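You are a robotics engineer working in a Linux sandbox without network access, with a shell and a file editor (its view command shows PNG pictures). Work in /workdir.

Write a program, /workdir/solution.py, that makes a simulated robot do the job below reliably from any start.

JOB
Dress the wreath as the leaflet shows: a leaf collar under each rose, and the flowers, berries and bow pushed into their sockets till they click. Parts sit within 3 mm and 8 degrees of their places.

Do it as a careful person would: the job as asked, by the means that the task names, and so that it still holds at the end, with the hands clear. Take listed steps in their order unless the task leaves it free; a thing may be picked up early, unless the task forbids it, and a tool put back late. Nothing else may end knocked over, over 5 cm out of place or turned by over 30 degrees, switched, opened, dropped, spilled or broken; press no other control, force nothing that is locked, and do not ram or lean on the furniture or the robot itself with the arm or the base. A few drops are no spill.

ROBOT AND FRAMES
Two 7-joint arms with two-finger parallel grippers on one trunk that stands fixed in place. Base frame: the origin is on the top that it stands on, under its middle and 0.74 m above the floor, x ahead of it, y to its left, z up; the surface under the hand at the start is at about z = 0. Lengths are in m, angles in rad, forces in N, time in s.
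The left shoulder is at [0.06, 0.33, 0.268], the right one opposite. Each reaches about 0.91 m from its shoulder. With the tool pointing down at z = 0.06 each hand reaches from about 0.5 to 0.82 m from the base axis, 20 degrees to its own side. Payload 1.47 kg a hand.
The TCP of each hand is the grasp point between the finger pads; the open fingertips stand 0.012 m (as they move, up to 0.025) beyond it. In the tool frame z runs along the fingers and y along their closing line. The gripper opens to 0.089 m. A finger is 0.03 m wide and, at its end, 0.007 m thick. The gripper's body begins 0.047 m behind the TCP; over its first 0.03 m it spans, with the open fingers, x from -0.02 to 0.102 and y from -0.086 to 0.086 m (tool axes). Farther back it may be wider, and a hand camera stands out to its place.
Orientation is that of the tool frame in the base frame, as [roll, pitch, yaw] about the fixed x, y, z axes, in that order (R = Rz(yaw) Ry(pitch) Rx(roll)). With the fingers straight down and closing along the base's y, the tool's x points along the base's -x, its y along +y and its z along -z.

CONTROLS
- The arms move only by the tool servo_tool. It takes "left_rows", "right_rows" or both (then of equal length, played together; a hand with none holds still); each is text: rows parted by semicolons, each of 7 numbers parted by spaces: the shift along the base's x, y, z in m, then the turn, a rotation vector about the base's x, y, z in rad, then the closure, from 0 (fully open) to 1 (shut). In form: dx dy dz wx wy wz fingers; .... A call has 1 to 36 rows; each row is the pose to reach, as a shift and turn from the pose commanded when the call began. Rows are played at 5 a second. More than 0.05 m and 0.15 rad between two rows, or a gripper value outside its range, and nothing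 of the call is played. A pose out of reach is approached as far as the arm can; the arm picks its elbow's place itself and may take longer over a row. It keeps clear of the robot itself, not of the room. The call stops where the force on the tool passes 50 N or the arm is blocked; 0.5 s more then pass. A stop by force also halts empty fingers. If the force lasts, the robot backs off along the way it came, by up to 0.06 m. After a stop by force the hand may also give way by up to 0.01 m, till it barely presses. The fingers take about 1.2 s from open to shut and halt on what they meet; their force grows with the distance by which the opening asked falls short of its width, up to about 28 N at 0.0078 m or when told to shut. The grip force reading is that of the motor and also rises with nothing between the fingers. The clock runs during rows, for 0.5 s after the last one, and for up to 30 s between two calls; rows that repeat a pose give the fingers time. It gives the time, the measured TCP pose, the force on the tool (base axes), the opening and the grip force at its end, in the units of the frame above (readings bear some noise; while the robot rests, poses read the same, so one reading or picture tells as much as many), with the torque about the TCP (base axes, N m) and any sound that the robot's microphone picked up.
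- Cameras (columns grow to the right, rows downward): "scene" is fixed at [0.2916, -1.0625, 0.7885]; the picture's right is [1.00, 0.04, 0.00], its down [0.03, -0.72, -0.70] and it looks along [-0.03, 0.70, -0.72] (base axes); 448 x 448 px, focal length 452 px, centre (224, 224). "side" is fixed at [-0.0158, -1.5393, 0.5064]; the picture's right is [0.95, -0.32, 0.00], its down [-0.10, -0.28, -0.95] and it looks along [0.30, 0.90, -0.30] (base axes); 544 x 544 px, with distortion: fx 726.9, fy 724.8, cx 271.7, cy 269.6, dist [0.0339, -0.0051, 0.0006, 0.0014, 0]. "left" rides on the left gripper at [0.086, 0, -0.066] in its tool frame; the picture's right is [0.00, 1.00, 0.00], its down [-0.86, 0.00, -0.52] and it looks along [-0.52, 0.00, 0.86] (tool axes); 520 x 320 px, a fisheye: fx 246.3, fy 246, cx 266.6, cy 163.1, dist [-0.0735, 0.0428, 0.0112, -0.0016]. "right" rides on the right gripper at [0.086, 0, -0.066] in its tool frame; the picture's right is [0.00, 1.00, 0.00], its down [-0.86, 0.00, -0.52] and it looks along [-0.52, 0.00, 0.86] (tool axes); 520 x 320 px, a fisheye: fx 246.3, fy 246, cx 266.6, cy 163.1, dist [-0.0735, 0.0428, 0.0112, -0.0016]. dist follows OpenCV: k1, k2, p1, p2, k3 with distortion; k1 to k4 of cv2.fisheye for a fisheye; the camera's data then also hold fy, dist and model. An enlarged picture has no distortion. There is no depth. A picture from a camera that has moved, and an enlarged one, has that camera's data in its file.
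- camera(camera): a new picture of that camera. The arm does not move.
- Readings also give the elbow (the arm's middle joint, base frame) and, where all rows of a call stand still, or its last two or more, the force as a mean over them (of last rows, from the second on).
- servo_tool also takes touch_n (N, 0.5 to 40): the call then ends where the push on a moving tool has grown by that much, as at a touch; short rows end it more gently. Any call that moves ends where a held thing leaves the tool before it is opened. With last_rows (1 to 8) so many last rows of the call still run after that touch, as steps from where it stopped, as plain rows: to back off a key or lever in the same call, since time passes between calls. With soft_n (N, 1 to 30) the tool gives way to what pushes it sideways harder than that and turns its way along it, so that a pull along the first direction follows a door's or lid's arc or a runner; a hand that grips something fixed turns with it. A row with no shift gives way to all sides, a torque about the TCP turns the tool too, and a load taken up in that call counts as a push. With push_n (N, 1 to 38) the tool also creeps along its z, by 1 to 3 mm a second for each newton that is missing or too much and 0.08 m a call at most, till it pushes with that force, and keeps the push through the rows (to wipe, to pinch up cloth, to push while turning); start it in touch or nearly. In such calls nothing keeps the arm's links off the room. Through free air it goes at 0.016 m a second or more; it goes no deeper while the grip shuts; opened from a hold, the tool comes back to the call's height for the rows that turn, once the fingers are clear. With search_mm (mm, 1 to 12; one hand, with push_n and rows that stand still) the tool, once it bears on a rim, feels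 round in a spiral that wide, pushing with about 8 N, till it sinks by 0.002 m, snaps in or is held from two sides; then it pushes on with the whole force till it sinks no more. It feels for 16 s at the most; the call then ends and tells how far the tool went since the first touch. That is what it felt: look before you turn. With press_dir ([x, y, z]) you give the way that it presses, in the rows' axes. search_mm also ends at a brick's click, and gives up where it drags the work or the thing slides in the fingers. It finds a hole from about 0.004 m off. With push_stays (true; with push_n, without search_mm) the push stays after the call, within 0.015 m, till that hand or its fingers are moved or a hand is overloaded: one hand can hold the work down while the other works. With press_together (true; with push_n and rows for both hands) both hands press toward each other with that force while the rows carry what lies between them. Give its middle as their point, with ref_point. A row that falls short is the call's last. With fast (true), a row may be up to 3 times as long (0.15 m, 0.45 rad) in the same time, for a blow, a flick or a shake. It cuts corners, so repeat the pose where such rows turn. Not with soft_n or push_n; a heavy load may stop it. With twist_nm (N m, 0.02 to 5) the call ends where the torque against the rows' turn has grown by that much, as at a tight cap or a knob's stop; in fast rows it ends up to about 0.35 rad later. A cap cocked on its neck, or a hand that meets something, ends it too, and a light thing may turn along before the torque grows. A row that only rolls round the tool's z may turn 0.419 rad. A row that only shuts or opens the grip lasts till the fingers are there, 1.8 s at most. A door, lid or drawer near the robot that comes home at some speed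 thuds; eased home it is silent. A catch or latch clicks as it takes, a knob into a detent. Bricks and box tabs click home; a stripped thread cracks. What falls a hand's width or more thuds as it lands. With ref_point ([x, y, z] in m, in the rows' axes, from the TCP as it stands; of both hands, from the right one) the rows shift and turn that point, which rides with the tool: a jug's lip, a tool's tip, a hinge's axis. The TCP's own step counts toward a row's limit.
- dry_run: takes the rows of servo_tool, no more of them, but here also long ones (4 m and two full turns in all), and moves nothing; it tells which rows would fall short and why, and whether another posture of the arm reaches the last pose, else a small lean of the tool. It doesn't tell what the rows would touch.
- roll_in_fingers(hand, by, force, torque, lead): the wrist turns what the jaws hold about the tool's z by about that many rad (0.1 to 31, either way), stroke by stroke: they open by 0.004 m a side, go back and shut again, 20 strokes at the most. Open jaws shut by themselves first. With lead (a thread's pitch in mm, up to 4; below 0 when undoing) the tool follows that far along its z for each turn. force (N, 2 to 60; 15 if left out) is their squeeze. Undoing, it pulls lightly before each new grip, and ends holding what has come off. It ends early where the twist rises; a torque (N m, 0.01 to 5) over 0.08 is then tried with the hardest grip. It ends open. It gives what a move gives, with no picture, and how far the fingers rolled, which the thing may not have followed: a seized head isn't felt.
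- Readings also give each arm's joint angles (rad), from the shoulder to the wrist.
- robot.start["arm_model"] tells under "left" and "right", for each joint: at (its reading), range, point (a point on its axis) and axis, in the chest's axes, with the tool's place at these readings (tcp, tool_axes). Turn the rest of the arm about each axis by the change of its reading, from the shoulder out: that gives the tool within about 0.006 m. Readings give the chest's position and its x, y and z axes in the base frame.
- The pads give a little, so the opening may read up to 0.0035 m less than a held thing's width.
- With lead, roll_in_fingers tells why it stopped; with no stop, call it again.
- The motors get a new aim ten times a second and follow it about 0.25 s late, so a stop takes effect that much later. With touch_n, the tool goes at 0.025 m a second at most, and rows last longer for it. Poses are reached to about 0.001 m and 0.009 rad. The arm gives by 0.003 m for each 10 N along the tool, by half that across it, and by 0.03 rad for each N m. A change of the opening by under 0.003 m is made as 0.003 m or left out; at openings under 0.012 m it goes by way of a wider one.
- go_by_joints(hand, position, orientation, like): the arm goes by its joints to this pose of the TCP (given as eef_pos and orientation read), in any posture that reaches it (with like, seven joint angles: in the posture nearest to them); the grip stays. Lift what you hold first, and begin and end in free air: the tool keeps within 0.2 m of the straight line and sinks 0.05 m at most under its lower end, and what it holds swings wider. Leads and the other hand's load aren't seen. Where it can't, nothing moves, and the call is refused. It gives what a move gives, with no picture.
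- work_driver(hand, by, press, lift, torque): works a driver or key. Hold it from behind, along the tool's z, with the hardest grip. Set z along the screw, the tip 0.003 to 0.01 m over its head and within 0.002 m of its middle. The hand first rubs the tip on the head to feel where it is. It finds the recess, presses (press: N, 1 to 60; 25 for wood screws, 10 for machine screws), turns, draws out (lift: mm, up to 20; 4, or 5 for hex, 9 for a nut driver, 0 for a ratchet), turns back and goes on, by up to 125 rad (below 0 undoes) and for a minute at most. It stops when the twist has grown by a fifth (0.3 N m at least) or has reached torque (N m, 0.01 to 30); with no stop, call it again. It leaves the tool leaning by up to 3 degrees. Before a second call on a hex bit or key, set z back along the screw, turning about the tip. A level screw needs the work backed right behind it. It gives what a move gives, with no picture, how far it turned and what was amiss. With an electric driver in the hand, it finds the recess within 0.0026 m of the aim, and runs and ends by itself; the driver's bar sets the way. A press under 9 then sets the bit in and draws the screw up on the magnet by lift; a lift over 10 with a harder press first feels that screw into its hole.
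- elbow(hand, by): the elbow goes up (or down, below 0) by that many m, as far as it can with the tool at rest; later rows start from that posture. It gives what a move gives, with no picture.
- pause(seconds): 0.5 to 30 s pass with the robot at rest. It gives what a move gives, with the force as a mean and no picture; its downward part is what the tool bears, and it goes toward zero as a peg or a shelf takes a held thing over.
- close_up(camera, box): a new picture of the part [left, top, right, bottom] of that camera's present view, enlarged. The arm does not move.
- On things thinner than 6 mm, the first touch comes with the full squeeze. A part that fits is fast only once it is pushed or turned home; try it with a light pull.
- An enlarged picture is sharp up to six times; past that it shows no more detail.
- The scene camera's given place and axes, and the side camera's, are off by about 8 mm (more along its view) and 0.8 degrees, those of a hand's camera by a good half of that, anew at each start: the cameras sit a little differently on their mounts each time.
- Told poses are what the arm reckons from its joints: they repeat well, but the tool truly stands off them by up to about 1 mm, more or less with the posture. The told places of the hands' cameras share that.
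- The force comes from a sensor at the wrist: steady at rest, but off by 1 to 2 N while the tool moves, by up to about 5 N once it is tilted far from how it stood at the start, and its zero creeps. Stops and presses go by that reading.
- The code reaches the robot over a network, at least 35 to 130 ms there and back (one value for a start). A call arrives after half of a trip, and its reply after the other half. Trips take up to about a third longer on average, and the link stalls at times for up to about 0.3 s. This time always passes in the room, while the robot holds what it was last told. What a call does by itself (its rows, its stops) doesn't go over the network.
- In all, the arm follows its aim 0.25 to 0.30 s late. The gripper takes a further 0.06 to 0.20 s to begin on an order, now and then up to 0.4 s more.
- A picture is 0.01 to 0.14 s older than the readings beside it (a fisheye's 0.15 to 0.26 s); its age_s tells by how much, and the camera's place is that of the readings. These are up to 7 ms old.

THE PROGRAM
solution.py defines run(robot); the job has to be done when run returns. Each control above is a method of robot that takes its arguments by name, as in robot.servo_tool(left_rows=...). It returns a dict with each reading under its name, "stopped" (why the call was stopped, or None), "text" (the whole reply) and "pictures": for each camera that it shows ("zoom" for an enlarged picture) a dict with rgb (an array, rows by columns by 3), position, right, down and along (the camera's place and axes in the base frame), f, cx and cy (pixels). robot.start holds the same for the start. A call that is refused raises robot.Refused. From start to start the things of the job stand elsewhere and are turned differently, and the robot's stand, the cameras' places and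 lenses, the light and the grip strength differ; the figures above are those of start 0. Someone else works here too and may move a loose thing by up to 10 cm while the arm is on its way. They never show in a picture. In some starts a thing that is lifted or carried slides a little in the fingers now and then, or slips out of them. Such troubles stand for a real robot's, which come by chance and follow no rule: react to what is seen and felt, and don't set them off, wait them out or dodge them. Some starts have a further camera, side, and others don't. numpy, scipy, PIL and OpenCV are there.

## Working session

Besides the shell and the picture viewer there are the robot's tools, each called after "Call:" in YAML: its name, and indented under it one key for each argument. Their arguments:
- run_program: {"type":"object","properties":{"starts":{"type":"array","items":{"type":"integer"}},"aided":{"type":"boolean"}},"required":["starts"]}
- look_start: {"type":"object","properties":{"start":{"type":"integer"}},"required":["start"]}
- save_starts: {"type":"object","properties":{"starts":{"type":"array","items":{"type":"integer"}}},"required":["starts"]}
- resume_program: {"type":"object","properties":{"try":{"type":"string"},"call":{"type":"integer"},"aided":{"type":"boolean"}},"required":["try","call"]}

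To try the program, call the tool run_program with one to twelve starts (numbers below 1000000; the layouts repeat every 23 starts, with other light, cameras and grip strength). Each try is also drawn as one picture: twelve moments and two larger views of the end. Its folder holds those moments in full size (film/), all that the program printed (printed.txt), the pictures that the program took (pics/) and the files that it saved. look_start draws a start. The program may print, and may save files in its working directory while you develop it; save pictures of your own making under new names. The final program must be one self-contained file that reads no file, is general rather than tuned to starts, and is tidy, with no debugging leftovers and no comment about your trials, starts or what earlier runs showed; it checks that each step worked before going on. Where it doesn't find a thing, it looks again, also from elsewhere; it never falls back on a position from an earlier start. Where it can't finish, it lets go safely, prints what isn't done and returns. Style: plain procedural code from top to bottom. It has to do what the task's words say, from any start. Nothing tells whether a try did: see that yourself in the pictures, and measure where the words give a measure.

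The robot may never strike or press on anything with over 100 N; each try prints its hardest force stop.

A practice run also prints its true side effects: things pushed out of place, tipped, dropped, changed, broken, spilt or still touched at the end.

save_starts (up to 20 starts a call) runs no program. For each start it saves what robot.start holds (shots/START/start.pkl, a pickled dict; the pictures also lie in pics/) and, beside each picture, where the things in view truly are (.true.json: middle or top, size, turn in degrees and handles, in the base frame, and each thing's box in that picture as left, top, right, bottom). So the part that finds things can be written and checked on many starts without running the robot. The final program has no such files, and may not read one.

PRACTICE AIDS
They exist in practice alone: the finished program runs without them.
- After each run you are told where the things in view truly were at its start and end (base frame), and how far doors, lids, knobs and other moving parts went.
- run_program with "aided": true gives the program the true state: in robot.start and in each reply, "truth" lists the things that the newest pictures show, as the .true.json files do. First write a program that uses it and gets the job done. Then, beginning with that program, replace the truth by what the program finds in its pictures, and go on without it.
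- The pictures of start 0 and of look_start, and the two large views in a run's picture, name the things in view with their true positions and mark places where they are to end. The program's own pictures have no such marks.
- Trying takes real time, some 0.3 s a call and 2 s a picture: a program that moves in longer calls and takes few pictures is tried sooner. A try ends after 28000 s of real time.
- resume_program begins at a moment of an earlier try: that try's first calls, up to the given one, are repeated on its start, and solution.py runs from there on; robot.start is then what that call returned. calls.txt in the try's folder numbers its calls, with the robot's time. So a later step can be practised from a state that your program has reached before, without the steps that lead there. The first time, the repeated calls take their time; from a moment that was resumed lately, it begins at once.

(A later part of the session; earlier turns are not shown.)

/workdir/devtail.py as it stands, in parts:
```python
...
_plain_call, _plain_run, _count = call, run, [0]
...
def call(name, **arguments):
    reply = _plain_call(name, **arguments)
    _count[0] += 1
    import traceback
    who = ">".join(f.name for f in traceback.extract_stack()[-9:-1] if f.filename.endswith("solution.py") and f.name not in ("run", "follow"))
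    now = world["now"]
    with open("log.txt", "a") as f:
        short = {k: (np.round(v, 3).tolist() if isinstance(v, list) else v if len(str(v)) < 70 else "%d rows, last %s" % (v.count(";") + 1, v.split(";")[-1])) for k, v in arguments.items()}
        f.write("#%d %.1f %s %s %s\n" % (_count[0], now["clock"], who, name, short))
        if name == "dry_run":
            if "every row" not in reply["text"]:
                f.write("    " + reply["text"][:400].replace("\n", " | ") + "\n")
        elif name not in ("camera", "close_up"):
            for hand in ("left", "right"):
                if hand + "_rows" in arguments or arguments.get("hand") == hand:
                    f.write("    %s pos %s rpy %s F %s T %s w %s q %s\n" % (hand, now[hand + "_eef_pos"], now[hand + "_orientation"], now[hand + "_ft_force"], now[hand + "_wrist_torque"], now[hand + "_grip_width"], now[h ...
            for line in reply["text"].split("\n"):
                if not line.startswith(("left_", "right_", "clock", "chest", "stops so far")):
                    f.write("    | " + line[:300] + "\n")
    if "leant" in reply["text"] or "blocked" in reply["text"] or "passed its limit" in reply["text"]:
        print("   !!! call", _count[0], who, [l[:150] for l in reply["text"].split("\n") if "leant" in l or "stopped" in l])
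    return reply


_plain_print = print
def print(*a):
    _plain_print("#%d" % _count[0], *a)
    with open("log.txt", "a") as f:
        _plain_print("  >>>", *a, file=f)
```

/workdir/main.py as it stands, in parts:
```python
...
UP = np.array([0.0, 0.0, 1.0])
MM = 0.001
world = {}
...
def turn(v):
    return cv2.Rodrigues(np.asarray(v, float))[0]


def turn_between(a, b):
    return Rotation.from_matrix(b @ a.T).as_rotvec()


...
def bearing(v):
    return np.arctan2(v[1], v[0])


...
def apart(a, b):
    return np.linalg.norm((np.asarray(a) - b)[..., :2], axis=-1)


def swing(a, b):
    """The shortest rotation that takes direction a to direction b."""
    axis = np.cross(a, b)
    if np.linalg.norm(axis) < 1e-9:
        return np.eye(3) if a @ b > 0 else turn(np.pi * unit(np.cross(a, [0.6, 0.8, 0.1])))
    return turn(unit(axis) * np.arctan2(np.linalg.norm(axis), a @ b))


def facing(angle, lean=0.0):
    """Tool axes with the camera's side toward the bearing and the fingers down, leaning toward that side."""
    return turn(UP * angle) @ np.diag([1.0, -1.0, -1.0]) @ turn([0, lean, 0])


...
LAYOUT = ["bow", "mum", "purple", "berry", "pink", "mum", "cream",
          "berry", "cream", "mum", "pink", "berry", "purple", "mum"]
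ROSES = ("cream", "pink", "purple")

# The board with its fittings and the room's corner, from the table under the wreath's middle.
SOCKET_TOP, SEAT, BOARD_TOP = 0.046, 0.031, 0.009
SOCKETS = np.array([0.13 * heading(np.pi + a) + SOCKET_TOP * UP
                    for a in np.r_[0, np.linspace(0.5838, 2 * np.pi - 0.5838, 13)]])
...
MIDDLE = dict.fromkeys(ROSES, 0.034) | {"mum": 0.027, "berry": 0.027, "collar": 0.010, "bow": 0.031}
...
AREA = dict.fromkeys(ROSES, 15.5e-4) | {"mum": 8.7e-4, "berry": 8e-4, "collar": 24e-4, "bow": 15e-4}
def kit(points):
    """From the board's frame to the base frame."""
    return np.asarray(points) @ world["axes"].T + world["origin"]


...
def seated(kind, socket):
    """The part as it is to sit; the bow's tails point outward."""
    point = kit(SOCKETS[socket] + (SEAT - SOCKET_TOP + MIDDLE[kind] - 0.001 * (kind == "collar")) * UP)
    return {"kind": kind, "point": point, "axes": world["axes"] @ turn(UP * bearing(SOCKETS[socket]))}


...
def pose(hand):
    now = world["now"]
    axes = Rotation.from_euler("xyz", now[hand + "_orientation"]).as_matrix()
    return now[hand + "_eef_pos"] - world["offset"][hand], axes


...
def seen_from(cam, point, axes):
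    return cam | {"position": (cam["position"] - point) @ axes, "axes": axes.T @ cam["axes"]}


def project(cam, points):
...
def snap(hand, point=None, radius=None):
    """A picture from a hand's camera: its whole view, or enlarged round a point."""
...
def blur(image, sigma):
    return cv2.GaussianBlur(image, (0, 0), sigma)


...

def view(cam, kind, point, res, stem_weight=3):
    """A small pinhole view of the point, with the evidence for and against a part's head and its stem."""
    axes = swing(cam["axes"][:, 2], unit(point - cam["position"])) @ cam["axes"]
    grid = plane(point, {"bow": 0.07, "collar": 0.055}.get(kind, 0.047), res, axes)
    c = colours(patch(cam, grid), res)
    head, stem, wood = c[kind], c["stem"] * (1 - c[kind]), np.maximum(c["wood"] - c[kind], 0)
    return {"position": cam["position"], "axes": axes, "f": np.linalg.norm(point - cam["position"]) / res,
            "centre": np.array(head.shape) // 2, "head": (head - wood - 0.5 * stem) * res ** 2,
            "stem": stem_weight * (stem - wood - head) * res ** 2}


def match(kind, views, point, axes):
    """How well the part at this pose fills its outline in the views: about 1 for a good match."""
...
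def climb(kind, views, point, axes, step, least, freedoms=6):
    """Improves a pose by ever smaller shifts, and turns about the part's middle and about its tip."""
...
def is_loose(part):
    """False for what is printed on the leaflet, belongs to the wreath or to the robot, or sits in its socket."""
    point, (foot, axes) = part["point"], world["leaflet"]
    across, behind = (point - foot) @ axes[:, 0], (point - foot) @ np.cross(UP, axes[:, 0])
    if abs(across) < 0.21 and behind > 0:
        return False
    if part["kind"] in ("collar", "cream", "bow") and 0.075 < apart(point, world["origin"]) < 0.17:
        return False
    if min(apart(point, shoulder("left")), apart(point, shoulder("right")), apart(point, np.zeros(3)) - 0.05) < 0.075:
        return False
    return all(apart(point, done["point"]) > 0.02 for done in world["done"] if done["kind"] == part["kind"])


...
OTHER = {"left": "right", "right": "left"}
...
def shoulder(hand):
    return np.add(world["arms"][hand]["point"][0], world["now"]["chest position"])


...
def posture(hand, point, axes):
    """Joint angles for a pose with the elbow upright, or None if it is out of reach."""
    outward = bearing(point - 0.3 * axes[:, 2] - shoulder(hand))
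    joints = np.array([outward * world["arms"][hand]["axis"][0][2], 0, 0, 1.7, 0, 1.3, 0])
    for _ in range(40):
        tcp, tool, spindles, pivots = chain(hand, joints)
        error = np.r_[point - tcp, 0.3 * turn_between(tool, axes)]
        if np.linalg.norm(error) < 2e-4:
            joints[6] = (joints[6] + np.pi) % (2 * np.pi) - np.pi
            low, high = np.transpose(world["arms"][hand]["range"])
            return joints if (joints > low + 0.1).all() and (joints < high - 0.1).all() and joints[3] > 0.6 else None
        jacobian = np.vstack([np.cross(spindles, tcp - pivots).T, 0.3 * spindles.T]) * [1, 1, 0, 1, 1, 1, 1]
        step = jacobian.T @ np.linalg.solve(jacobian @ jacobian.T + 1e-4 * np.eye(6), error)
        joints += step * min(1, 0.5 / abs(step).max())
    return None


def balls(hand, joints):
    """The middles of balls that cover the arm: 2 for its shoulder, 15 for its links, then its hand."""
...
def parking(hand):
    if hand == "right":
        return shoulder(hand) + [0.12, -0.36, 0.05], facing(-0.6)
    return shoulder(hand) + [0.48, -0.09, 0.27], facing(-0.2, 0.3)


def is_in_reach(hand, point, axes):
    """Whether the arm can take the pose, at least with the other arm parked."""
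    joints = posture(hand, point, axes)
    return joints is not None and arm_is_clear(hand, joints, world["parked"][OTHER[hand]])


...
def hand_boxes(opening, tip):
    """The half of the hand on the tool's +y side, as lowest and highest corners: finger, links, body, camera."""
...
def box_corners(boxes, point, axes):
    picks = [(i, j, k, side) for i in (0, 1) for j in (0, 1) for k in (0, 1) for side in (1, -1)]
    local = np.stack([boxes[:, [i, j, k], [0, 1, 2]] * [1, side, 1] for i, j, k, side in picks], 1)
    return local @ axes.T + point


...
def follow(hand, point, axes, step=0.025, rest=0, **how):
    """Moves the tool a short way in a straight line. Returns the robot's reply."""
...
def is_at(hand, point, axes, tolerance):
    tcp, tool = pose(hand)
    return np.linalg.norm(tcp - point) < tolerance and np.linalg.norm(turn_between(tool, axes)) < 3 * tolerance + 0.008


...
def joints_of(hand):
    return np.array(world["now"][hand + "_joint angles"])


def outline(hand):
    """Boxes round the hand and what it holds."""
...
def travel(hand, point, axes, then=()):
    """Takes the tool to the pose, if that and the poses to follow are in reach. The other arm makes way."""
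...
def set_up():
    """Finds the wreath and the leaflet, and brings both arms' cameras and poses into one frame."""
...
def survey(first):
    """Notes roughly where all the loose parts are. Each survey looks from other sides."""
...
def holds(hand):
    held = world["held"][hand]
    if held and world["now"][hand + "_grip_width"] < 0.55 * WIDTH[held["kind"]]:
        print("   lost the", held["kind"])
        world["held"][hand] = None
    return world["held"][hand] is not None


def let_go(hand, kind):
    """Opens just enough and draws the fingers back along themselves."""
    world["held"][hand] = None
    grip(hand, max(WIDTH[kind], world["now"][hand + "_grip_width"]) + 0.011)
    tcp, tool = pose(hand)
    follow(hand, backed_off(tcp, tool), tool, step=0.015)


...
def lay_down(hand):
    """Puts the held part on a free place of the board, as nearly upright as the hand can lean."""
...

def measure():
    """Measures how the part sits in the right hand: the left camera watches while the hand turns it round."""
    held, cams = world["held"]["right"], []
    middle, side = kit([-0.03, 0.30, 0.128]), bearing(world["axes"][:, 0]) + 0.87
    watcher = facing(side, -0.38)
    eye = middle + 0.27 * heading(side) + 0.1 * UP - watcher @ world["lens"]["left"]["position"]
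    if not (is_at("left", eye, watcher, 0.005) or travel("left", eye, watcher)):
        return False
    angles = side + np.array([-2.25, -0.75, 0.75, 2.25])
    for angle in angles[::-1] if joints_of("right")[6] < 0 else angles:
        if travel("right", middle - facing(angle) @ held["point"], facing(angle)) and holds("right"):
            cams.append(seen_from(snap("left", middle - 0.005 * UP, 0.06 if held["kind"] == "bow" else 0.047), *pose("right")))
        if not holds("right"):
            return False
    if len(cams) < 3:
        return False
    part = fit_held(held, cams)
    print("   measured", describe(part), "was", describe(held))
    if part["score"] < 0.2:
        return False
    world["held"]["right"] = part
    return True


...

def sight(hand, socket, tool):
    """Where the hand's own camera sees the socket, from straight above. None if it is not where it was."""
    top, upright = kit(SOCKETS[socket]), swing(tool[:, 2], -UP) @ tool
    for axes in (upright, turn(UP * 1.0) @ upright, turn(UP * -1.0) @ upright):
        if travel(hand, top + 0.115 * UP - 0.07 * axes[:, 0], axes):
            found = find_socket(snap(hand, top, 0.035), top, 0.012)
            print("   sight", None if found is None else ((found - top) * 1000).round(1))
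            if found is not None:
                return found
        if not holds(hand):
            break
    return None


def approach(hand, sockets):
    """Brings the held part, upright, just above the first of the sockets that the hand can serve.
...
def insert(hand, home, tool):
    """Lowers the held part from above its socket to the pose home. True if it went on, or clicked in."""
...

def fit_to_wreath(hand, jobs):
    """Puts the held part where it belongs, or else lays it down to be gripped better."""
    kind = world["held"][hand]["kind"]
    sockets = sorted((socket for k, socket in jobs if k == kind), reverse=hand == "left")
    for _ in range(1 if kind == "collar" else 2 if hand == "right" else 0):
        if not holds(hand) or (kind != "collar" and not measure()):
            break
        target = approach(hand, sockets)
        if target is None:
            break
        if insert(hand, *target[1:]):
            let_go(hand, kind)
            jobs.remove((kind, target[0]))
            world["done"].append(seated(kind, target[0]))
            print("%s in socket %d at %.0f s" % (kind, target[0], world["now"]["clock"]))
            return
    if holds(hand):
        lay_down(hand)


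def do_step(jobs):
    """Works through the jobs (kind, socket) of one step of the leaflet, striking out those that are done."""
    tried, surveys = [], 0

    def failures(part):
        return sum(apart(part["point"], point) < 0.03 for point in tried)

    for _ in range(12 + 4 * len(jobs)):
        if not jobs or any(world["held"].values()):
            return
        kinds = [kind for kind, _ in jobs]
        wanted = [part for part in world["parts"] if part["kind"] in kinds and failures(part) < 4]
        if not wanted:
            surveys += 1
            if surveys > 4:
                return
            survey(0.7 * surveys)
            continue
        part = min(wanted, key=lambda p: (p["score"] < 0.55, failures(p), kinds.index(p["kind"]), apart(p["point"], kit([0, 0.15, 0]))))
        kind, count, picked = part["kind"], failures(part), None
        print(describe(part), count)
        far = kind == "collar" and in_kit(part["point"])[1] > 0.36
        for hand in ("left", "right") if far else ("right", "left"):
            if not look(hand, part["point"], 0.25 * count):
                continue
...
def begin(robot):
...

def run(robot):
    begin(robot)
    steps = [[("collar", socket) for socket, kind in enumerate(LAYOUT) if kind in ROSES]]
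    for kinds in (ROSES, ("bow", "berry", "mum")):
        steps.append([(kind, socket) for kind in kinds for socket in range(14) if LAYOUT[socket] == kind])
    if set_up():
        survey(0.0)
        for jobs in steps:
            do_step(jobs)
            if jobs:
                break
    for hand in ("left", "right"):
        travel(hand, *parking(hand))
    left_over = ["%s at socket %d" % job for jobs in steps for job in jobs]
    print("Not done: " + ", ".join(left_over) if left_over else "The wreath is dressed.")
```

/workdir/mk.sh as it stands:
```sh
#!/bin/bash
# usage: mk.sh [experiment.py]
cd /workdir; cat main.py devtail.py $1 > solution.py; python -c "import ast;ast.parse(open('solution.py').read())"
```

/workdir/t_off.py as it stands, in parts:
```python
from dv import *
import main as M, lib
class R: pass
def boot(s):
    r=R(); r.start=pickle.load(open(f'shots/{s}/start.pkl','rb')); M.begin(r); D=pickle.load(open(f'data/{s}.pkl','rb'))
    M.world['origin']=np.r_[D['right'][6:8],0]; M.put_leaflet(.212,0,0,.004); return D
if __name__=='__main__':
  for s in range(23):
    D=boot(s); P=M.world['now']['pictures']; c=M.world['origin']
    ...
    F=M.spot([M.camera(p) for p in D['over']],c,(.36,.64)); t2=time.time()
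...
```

View /workdir/v/m.png

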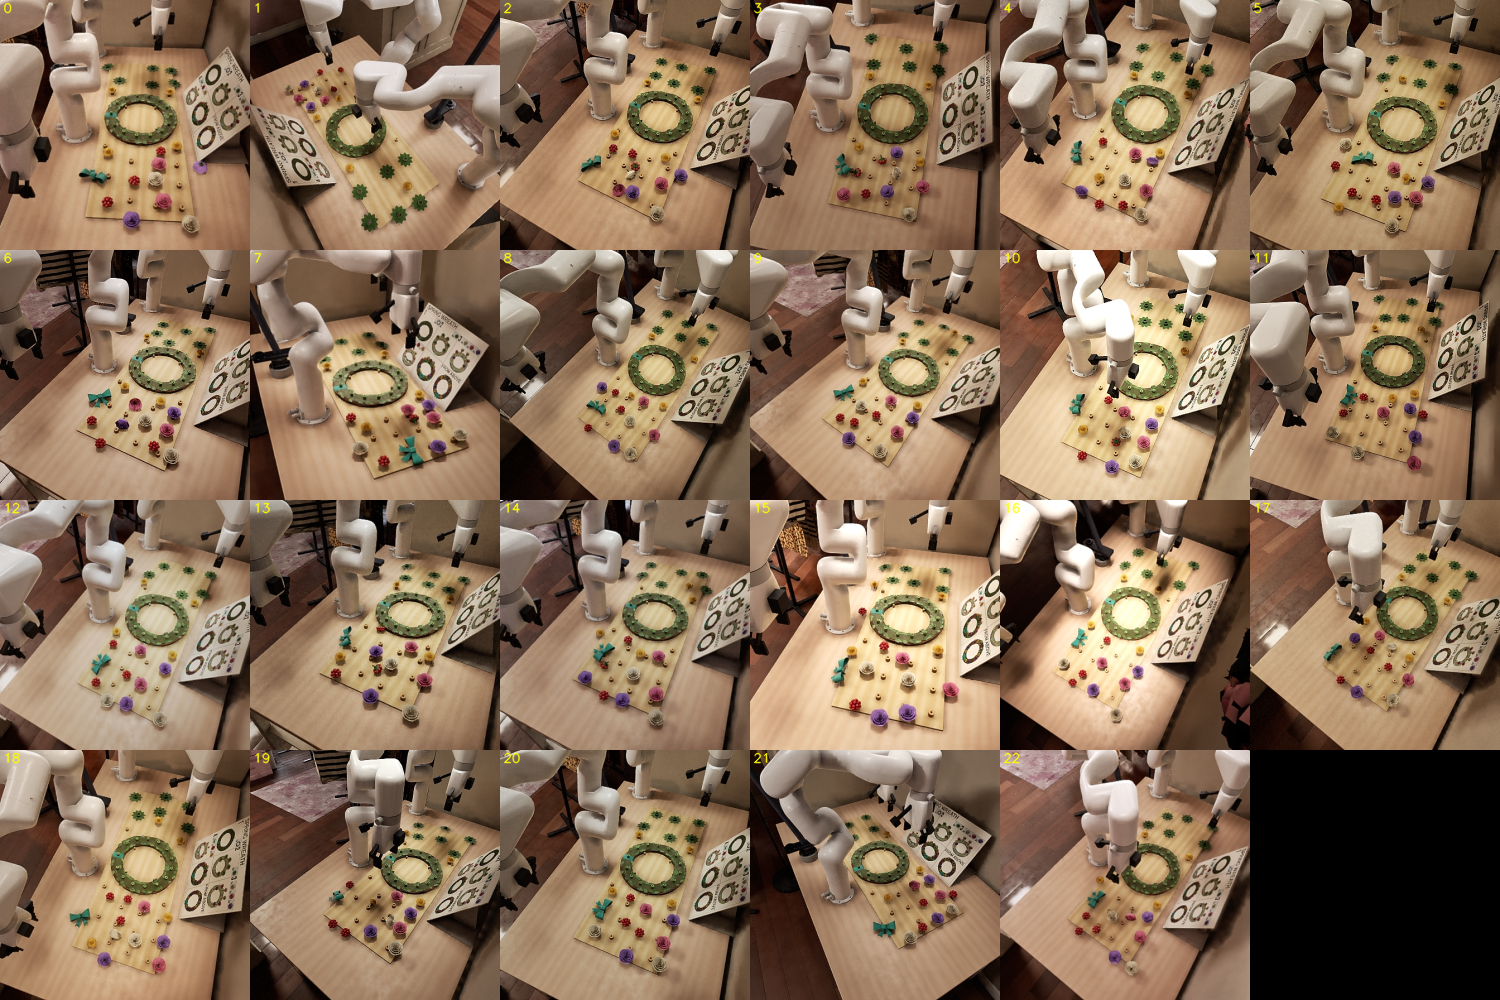

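```bash
cd /workdir && python - <<'E'
s=open('main.py').read()
def between(a,b,new):
    global s
    i=s.index(a); j=s.index(b,i); s=s[:i]+new+s[j:]
def rep(a,b):
    global s
    assert s.count(a)==1,a
    s=s.replace(a,b)
rep('def view(cam, kind, point, res, stem_weight=3):','def view(cam, kind, point, res, head_weight=1):')
rep('''"head": (head - wood - 0.5 * stem) * res ** 2,
            "stem": stem_weight * (stem - wood - head) * res ** 2}''','''"head": head_weight * (head - wood - 0.5 * stem) * res ** 2,
            "stem": 3 * (stem - wood - head) * res ** 2}''')
rep('if abs(across) < 0.21 and behind > 0:','if behind > 0 and abs(across) < 0.21 + 0.6 * behind:')
rep('apart(point, np.zeros(3)) - 0.05) < 0.075','apart(point, np.zeros(3)) - 0.04) < 0.085')
between('def measure():','def sight(','''def station():
    """A point over the free end of the board, and the way from it to the left camera that is to watch it."""
    options = []
    for point in kit([(x, y, 0.135) for y in (0.38, 0.42) for x in (0.06, 0.02, 0.1, -0.02)]):
        back = facing(bearing(point - shoulder("right")), 0.7)[:, 0]
        behind = point - back * (point[2] - 0.03) / back[2]
        options.append((min([0.075] + [apart(behind, part["point"]) for part in world["parts"]]), point, back))
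    return max(options, key=lambda option: option[0])[1:]


def measure():
    """Measures how the part sits in the right hand: the left camera watches its stem while the hand rolls."""
    held, cams, (middle, back) = world["held"]["right"], [], station()
    watcher = facing(bearing(back), -0.1)
    eye = middle + 0.32 * back - watcher @ world["lens"]["left"]["position"]
    if not (is_at("left", eye, watcher, 0.005) or travel("left", eye, watcher)):
        return False
    rolls = np.array([-1.57, 1.57, 2.8] if held["axes"][0, 2] > 0.4 else [-1.57, 0, 1.57])
    for roll in rolls * (1 if joints_of("right")[6] < 0 else -1):
        tool = facing(bearing(back), 0.7) @ turn(UP * roll)
        if travel("right", middle - tool @ held["point"], tool) and is_at("left", eye, watcher, 0.005):
            cams.append(seen_from(snap("left", middle + 0.01 * tool[:, 2], 0.056), *pose("right")))
        if not holds("right"):
            return False
    part = fit_stem(held, cams) if len(cams) == 3 else None
    if part:
        world["held"]["right"] = part
    return part is not None


def fit_stem(held, cams):
    """Fits the held part by its stem, and with it how far aside the one arm stands from where the other reckons."""
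    kind, res = held["kind"], 0.25 * MM
    tip = held["point"] - MIDDLE[kind] * held["axes"][:, 2]
    views = [view(cam, kind, tip + 0.01 * held["axes"][:, 2], res, 0.2 * (kind == "bow")) for cam in cams]
    tips = tip + np.reshape(np.meshgrid(*[np.arange(-0.018, 0.0181, 0.0015)] * 3), (3, -1)).T
    ways = (held["point"] - tips) / np.linalg.norm(held["point"] - tips, axis=1)[:, None]
    heights, weights = np.array([-3, 2, 6, 10, 14]) * MM, [-1, 1, 1, 1, 1]
    total = 0
    for v in views:
        uv = project(v, tips[:, None] + heights[:, None] * ways[:, None]).astype(np.float32)
        total += cv2.remap(blur(v["stem"], 6), uv[..., 0], uv[..., 1], cv2.INTER_LINEAR) @ weights
    way = ways[total.argmax()]
    point, axes = tips[total.argmax()] + MIDDLE[kind] * way, swing(held["axes"][:, 2], way) @ held["axes"]
    for step in (0.001, 0.0005, 0.0003, 0.0003):
        shifted = [[v | {"centre": v["centre"] + [d, 0]} for v in views] for d in np.arange(-6, 6.1, 0.5)]
        views = max(shifted, key=lambda vs: match(kind, vs, point, axes))
        score, point, axes = climb(kind, views, point, axes, step, 0.00005, 6 if kind == "bow" else 5)
    fill = score * AREA[kind] / (3 * 1.5e-4)
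    print("   measured", kind, "moved", ((point - held["point"]) * 1000).round(1), "tip", ((point - MIDDLE[kind] * axes[:, 2] - tip) * 1000).round(1),
          "turned %.0f fill %.2f aside %.1f" % (np.degrees(np.linalg.norm(turn_between(held["axes"], axes))), fill, (views[0]["centre"][0] - views[0]["centre"][1]) * 0.25))
    return {"kind": kind, "point": point, "axes": axes} if fill > 0.25 and np.linalg.norm(point - held["point"]) < 0.02 else None


''')
rep('''    return {"kind": kind, "point": point, "axes": world["axes"] @ turn(UP * bearing(SOCKETS[socket]))}''','''    return {"kind": kind, "point": point, "axes": world["axes"] @ turn(UP * bearing(SOCKETS[socket])), "socket": socket}''')
between('def fit_to_wreath(','def do_step(','''def open_jobs(kinds):
    """The parts of these kinds that are still to be fitted, each with its socket."""
    jobs = [(kind, socket) for kind in kinds for socket, shown in enumerate(LAYOUT)
            if shown == kind or (kind == "collar" and shown in ROSES)]
    return [job for job in jobs if all(job != (part["kind"], part["socket"]) for part in world["done"])]


def fit_to_wreath(hand):
    """Puts the held part where it belongs, or else lays it down to be gripped better."""
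    kind = world["held"][hand]["kind"]
    sockets = sorted((socket for _, socket in open_jobs([kind])), reverse=hand == "left")
    for _ in range(1 if kind == "collar" else 2 if hand == "right" else 0):
        if not holds(hand) or (kind != "collar" and not measure()):
            break
        target = approach(hand, sockets)
        if target is None:
            break
        if insert(hand, *target[1:]):
            let_go(hand, kind)
            world["done"].append(seated(kind, target[0]))
            print("%s in socket %d at %.0f s" % (kind, target[0], world["now"]["clock"]))
            return
    if holds(hand):
        lay_down(hand)


''')
rep('''def do_step(jobs):
    """Works through the jobs (kind, socket) of one step of the leaflet, striking out those that are done."""''','''def do_step(step):
    """Fits all the parts of the kinds that make one step of the leaflet. True if none is left."""''')
rep('''    for _ in range(12 + 4 * len(jobs)):
        if not jobs or any(world["held"].values()):
            return
        kinds = [kind for kind, _ in jobs]
''','''    for _ in range(12 + 4 * len(open_jobs(step))):
        kinds = [kind for kind, _ in open_jobs(step)]
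        if not kinds or any(world["held"].values()):
            break
''')
rep('''            if surveys > 4:
                return
''','''            if surveys > 4:
                break
''')
rep('''            fit_to_wreath(hand, jobs)
        else:
            tried.append(part["point"])
''','''            fit_to_wreath(hand)
        else:
            tried.append(part["point"])
    return not open_jobs(step)
''')
i=s.index('def run(robot):')
s=s[:i]+'''def dress():
    for step in STEPS:
        if not do_step(step):
            break


def run(robot):
    begin(robot)
    if set_up():
        survey(0.0)
        dress()
    for hand in OTHER:
        travel(hand, *parking(hand))
    left_over = ["%s at socket %d" % job for step in STEPS for job in open_jobs(step)]
    print("Not done: " + ", ".join(left_over) if left_over else "The wreath is dressed.")
'''
rep('ROSES = ("cream", "pink", "purple")\n','ROSES = ("cream", "pink", "purple")\nSTEPS = [("collar",), ROSES, ("bow", "berry", "mum")]\n')
rep('''    else:
        return False
    if holds(hand):
        follow(hand, point - 0.004 * UP, tool, step=0.002, touch_n=2.5)
''','''    else:
        tool = facing(bearing(place - shoulder(hand)))
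        point = place - UP * box_corners(outline(hand), np.zeros(3), tool)[..., 2].min()
        if not travel(hand, point + 0.02 * UP, tool):
            return False
        point = point - 0.01 * UP
    if holds(hand):
        follow(hand, point - 0.004 * UP, tool, step=0.002, touch_n=2.5)
''')
open('main.py','w').write(s)

d=open('devtail.py').read()
d=d.replace('''    reply = _plain_call(name, **arguments)
    _count[0] += 1
''','''    _count[0] += 1
    reply = _plain_call(name, **arguments)
''')
d+='''

_plain_look, _plain_fit_stem, _plain_set_up = look, fit_stem, set_up


def _small(cams):
    return [c | {"tints": c["tints"].astype(np.float16)} for c in cams]


def look(*a):
    w = {k: v for k, v in world.items() if k not in ("robot", "now", "lens")}
    w["now"] = {k: v for k, v in world["now"].items() if k != "pictures"}
    w["lens"] = {h: c | {"tints": np.zeros(c["tints"].shape[:2] + (0,))} for h, c in world["lens"].items()}
    _pickle.dump(w, open("ck_%d.pkl" % _count[0], "wb"))
    return _plain_look(*a)


def fit_stem(held, cams):
    part = _plain_fit_stem(held, cams)
    _pickle.dump((held, _small(cams), part), open("stem_%d.pkl" % _count[0], "wb"))
    return part


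def resume_from(path):
    def run(robot):
        world.update(_pickle.load(open("/workdir/runs/" + path, "rb")), robot=robot)
        world["now"].update(robot.start)
        _count[0] = int(path.split("_")[-1][:-4])
        dress()
        for hand in OTHER:
            travel(hand, *parking(hand))
        print("left over", [job for step in STEPS for job in open_jobs(step)])
    return run
'''
open('devtail.py','w').write(d)
E
cat > t_st.py <<'E'
from t_off import *
for s in (0,1):
  D=boot(s)
  for x in (0.06,.02,.1,-.02):
   for y in (.38,.42):
    P=M.kit([x,y,.135]); back=M.facing(M.bearing(P-M.shoulder('right')),.7)[:,0]
    w=M.facing(M.bearing(back),-.1); eye=P+.32*back-w@M.world['lens']['left']['position']
    ql=M.posture('left',eye,w); out=[]
    for roll in(-2.8,-1.57,0,1.57,2.8):
        tool=M.facing(M.bearing(back),.7)@M.turn(M.UP*roll); tcp=P-tool@[0,0,.012]; q=M.posture('right',tcp,tool)
        out.append(None if q is None else (round(M.cdist(M.balls('right',q),M.balls('left',ql)).min()-2*M.BALL,3).item(),round(M.box_corners(M.hand_boxes(.048,.025),tcp,tool)[...,2].min(),3).item(),round(q[6],1).item()))
    print(s,x,y,M.is_in_reach('left',eye,w),M.project(M.world['lens']['left'],(P-eye)@w).round(),q.round(1),out)
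E
python t_st.py
```

```text
0 0.06 0.38 True [266. 219.] [ 1.1  0.3  0.   2.2  1.4 -0.1  1.5] [(0.079, 0.109, -1.5), (0.053, 0.105, -1.6), (0.051, 0.115, -0.0), (0.053, 0.105, 1.6), (0.079, 0.109, 1.5)]
0 0.06 0.42 True [266. 219.] [ 1.1  0.3  0.   2.2  0.9 -0.1  2. ] [(0.079, 0.109, -2.0), (0.053, 0.105, -1.5), (0.051, 0.115, -0.0), (0.053, 0.105, 1.5), (0.079, 0.109, 2.0)]
0 0.02 0.38 True [266. 219.] [ 1.2  0.2  0.   2.2  1.8 -0.1  1.2] [(0.079, 0.109, -1.2), (0.053, 0.105, -1.6), (0.051, 0.115, -0.0), (0.053, 0.105, 1.6), (0.079, 0.109, 1.2)]
0 0.02 0.42 True [266. 219.] [ 1.2  0.3  0.   2.2  1.3 -0.1  1.7] [(0.079, 0.109, -1.7), (0.053, 0.105, -1.6), (0.051, 0.115, -0.0), (0.053, 0.105, 1.6), (0.079, 0.109, 1.7)]
0 0.1 0.38 True [266. 219.] [ 1.1  0.3  0.   2.2  1.1 -0.1  1.9] [(0.079, 0.109, -1.9), (0.053, 0.105, -1.6), (0.051, 0.115, -0.0), (0.053, 0.105, 1.6), (0.079, 0.109, 1.9)]
0 0.1 0.42 True [266. 219.] [ 1.   0.4  0.   2.2  0.4 -0.1  2.4] [(0.079, 0.109, -2.4), (0.054, 0.105, -1.2), (0.051, 0.115, -0.0), (0.054, 0.105, 1.2), (0.079, 0.109, 2.4)]
0 -0.02 0.38 False [266. 219.] [ 1.1  0.1  0.   2.6  0.  -0.2  2.8] [(0.079, 0.109, -2.8), (0.053, 0.105, -1.6), (0.051, 0.115, -0.0), (0.053, 0.105, 1.6), (0.079, 0.109, 2.8)]
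0 -0.02 0.42 True [266. 219.] [ 1.3  0.2  0.   2.2  1.5 -0.1  1.4] [(0.079, 0.109, -1.4), (0.053, 0.105, -1.6), (0.051, 0.115, -0.0), (0.053, 0.105, 1.6), (0.079, 0.109, 1.4)]
1 0.06 0.38 True [267. 218.] [ 0.9  0.4  0.   2.1  0.1 -0.1  2.7] [(0.079, 0.109, -2.8), (0.053, 0.105, -1.5), (0.05, 0.115, 0.0), (0.053, 0.105, 1.5), (0.079, 0.109, 2.7)]
1 0.06 0.42 True [267. 218.] [ 1.   0.5  0.   2.   0.  -0.   2.8] [(0.079, 0.109, -2.8), (0.053, 0.105, -1.6), (0.051, 0.115, 0.0), (0.053, 0.105, 1.6), (0.079, 0.109, 2.8)]
1 0.02 0.38 True [267. 218.] [ 1.1  0.3  0.   2.2  0.6 -0.1  2.2] [(0.079, 0.109, -2.2), (0.053, 0.105, -1.1), (0.05, 0.115, -0.0), (0.053, 0.105, 1.1), (0.079, 0.109, 2.2)]
1 0.02 0.42 True [267. 218.] [ 1.   0.4  0.   2.1  0.  -0.1  2.8] [(0.079, 0.109, -2.8), (0.053, 0.105, -1.5), (0.051, 0.115, 0.0), (0.053, 0.105, 1.5), (0.079, 0.109, 2.8)]
1 0.1 0.38 True [267. 218.] [ 0.9  0.4  0.   2.   0.  -0.   2.8] [(0.079, 0.109, -2.8), (0.053, 0.105, -1.6), (0.051, 0.115, 0.0), (0.053, 0.105, 1.6), (0.079, 0.109, 2.8)]
1 0.1 0.42 True [267. 218.] [0.9 0.5 0.  1.9 0.  0.  2.8] [(0.079, 0.109, -2.8), (0.053, 0.105, -1.6), (0.051, 0.115, 0.0), (0.053, 0.105, 1.6), (0.079, 0.109, 2.8)]
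1 -0.02 0.38 True [267. 218.] [ 1.2  0.3  0.   2.2  1.  -0.1  1.9] [(0.079, 0.109, -1.9), (0.053, 0.105, -1.6), (0.05, 0.115, -0.0), (0.053, 0.105, 1.6), (0.078, 0.109, 1.9)]Traceback (most recent call last):
  File "/workdir/t_st.py", line 12, in <module>
    print(s,x,y,M.is_in_reach('left',eye,w),M.project(M.world['lens']['left'],(P-eye)@w).round(),q.round(1),out)
                                                                                                 ^^^^^^^
AttributeError: 'NoneType' object has no attribute 'round'
```

```bash
cd /workdir && python - <<'E'
s=open('main.py').read()
def between(a,b,new):
    global s
    i=s.index(a); j=s.index(b,i); s=s[:i]+new+s[j:]
def rep(a,b):
    global s
    assert s.count(a)==1,a
    s=s.replace(a,b)
rep('''    joints = np.array([outward * world["arms"][hand]["axis"][0][2], 0, 0, 1.7, 0, 1.3, 0])
''','''    roll, sense = outward - bearing((swing(axes[:, 2], -UP) @ axes)[:, 0]), world["arms"][hand]["axis"][0][2]
    joints = np.array([outward * sense, 0, 0, 1.9, 0, 1.0, roll * sense])
''')
between('def station():','def fit_stem(','''def station():
    """A point over the free end of the board, and the pose from which the left camera sees it against bare wood."""
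    options = []
    for point in kit([(x, y, 0.125) for x in (0.07, 0.03, -0.01) for y in (0.42, 0.38)]):
        outward = bearing(point - shoulder("right"))
        back, watcher = facing(outward, 0.62)[:, 0], facing(outward, -0.18)
        eye = point + 0.3 * back - watcher @ world["lens"]["left"]["position"]
        behind = point - back * (point[2] - 0.04) / back[2]
        if is_in_reach("left", eye, watcher):
            options.append((min([0.075] + [apart(behind, part["point"]) for part in world["parts"]]), point, eye, watcher))
    return max(options, key=lambda option: option[0])[1:]


def measure():
    """Measures how the part sits in the right hand: the left camera watches its stem while the hand rolls."""
    held, cams, (middle, eye, watcher) = world["held"]["right"], [], station()
    if not (is_at("left", eye, watcher, 0.005) or travel("left", eye, watcher)):
        return False
    rolls = np.array([-1.57, 1.57, 2.8] if held["axes"][0, 2] > 0.4 else [-1.57, 0, 1.57])
    for roll in rolls * (1 if joints_of("right")[6] < 0 else -1):
        tool = facing(bearing(middle - shoulder("right")), 0.42) @ turn(UP * roll)
        if travel("right", middle - tool @ held["point"], tool) and is_at("left", eye, watcher, 0.005):
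            cams.append(seen_from(snap("left", middle + 0.01 * tool[:, 2], 0.056), *pose("right")))
        if not holds("right"):
            return False
    part = fit_stem(held, cams) if len(cams) == 3 else None
    if part:
        world["held"]["right"] = part
    return part is not None


''')
open('main.py','w').write(s)
E
cat > t_st.py <<'E'
from t_off import *
for s in (0,1,17):
  D=boot(s)
  for P in M.kit([(x, y, 0.125) for x in (0.07, 0.03, -0.01) for y in (0.42, 0.38)]):
    o=M.bearing(P-M.shoulder('right')); back=M.facing(o,.62)[:,0]
    w=M.facing(o,-.18); eye=P+.3*back-w@M.world['lens']['left']['position']
    ql=M.posture('left',eye,w); out=[]
    if ql is None: print('no');continue
    for roll in(-2.8,-1.57,0,1.57,2.8):
        tool=M.facing(o,.42)@M.turn(M.UP*roll); tcp=P-tool@[0,0,.012]; q=M.posture('right',tcp,tool)
        out.append(None if q is None else (round(M.cdist(M.balls('right',q),M.balls('left',ql)).min()-2*M.BALL,3).item(),round(M.box_corners(M.hand_boxes(.048,.025),tcp,tool)[...,2].min(),3).item(),round(q[6],1).item()))
    print(s,M.is_in_reach('left',eye,w),M.project(M.world['lens']['left'],(P-eye)@w).round(),q if q is None else q.round(1),out)
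E
python t_st.py; ./mk.sh
```

```text
0 True [266. 219.] [ 1.   0.3  0.   2.1 -0.   0.3  2.8] [(0.051, 0.103, -2.8), (0.025, 0.1, -1.6), (0.013, 0.107, 0.0), (0.025, 0.1, 1.6), (0.051, 0.103, 2.8)]
0 True [266. 219.] [ 0.9  0.2  0.   2.2 -0.   0.3  2.8] [(0.051, 0.103, -2.8), (0.025, 0.1, -1.6), (0.013, 0.107, 0.0), (0.025, 0.1, 1.6), (0.051, 0.103, 2.8)]
0 False [266. 219.] [ 1.   0.3  0.   2.1 -0.   0.3  2.8] [(0.051, 0.103, -2.8), (0.025, 0.1, -1.6), (0.013, 0.107, 0.0), (0.025, 0.1, 1.6), (0.051, 0.103, 2.8)]
0 True [266. 219.] [ 1.   0.2  0.   2.3 -0.   0.3  2.8] [(0.051, 0.103, -2.8), (0.025, 0.1, -1.6), (0.013, 0.107, 0.0), (0.025, 0.1, 1.6), (0.051, 0.103, 2.8)]
0 False [266. 219.] [ 1.1  0.2  0.   2.2 -0.   0.3  2.8] [(0.051, 0.103, -2.8), (0.025, 0.1, -1.6), (0.013, 0.107, 0.0), (0.025, 0.1, 1.6), (0.051, 0.103, 2.8)]
0 True [266. 219.] [ 1.1  0.1  0.   2.4 -0.   0.2  2.8] [(0.051, 0.103, -2.8), (0.025, 0.1, -1.6), (0.013, 0.107, 0.0), (0.025, 0.1, 1.6), (0.051, 0.103, 2.8)]
1 True [267. 218.] [1.  0.5 0.  1.7 0.  0.4 2.8] [(0.051, 0.103, -2.8), (0.025, 0.1, -1.6), (0.012, 0.107, -0.0), (0.025, 0.1, 1.6), (0.051, 0.103, 2.8)]
1 True [267. 218.] [0.9 0.4 0.  1.9 0.  0.4 2.8] [(0.051, 0.103, -2.8), (0.024, 0.1, -1.6), (0.012, 0.107, -0.0), (0.024, 0.1, 1.6), (0.051, 0.103, 2.8)]
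1 True [267. 218.] [1.  0.5 0.  1.8 0.  0.4 2.8] [(0.051, 0.103, -2.8), (0.024, 0.1, -1.6), (0.012, 0.107, -0.0), (0.024, 0.1, 1.6), (0.051, 0.103, 2.8)]
1 True [267. 218.] [1.  0.4 0.  2.  0.  0.4 2.8] [(0.051, 0.103, -2.8), (0.024, 0.1, -1.6), (0.012, 0.107, -0.0), (0.024, 0.1, 1.6), (0.051, 0.103, 2.8)]
1 True [267. 218.] [1.1 0.4 0.  1.9 0.  0.4 2.8] [(0.051, 0.103, -2.8), (0.024, 0.1, -1.6), (0.012, 0.107, -0.0), (0.024, 0.1, 1.6), (0.051, 0.103, 2.8)]
1 True [267. 218.] [1.  0.3 0.  2.1 0.  0.3 2.8] [(0.051, 0.103, -2.8), (0.024, 0.1, -1.6), (0.012, 0.107, 0.0), (0.024, 0.1, 1.6), (0.051, 0.103, 2.8)]
17 True [266. 219.] [0.9 0.4 0.  1.9 0.  0.4 2.8] [(0.051, 0.103, -2.8), (0.025, 0.1, -1.6), (0.012, 0.107, 0.0), (0.025, 0.1, 1.6), (0.051, 0.103, 2.8)]
17 True [266. 219.] [0.9 0.3 0.  2.1 0.  0.3 2.8] [(0.051, 0.103, -2.8), (0.025, 0.1, -1.6), (0.012, 0.107, 0.0), (0.025, 0.1, 1.6), (0.051, 0.103, 2.8)]
17 True [266. 219.] [1.  0.4 0.  2.  0.  0.3 2.8] [(0.051, 0.103, -2.8), (0.025, 0.1, -1.6), (0.012, 0.107, 0.0), (0.025, 0.1, 1.6), (0.051, 0.103, 2.8)]
17 True [266. 219.] [0.9 0.3 0.  2.2 0.  0.3 2.8] [(0.051, 0.103, -2.8), (0.025, 0.1, -1.6), (0.012, 0.107, 0.0), (0.025, 0.1, 1.6), (0.051, 0.103, 2.8)]
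17 True [266. 219.] [1.  0.3 0.  2.1 0.  0.3 2.8] [(0.051, 0.103, -2.8), (0.024, 0.1, -1.6), (0.012, 0.107, 0.0), (0.024, 0.1, 1.6), (0.051, 0.103, 2.8)]
17 True [266. 219.] [1.  0.2 0.  2.3 0.  0.3 2.8] [(0.051, 0.103, -2.8), (0.024, 0.1, -1.6), (0.012, 0.107, 0.0), (0.024, 0.1, 1.6), (0.051, 0.103, 2.8)]
```

```bash
cd /workdir && sed -i 's/eye = point + 0.3 \* back/eye = point + 0.315 * back/; s/for x in (0.07, 0.03, -0.01) for y in (0.42, 0.38)/for x in (0.08, 0.04, 0.0) for y in (0.39, 0.35)/' main.py && python - <<'E'
d=open('devtail.py').read()
d=d.replace('''    _plain_print("#%d" % _count[0], *a)
''','''    if str(a[0]).startswith(("Not done", "The wreath", "left over", "   !!!")):
        _plain_print("#%d" % _count[0], *a)
    with open("out.txt", "a") as f:
        _plain_print("#%d" % _count[0], *a, file=f)
''')
open('devtail.py','w').write(d)
E
./mk.sh
```

```text
(no output)
```

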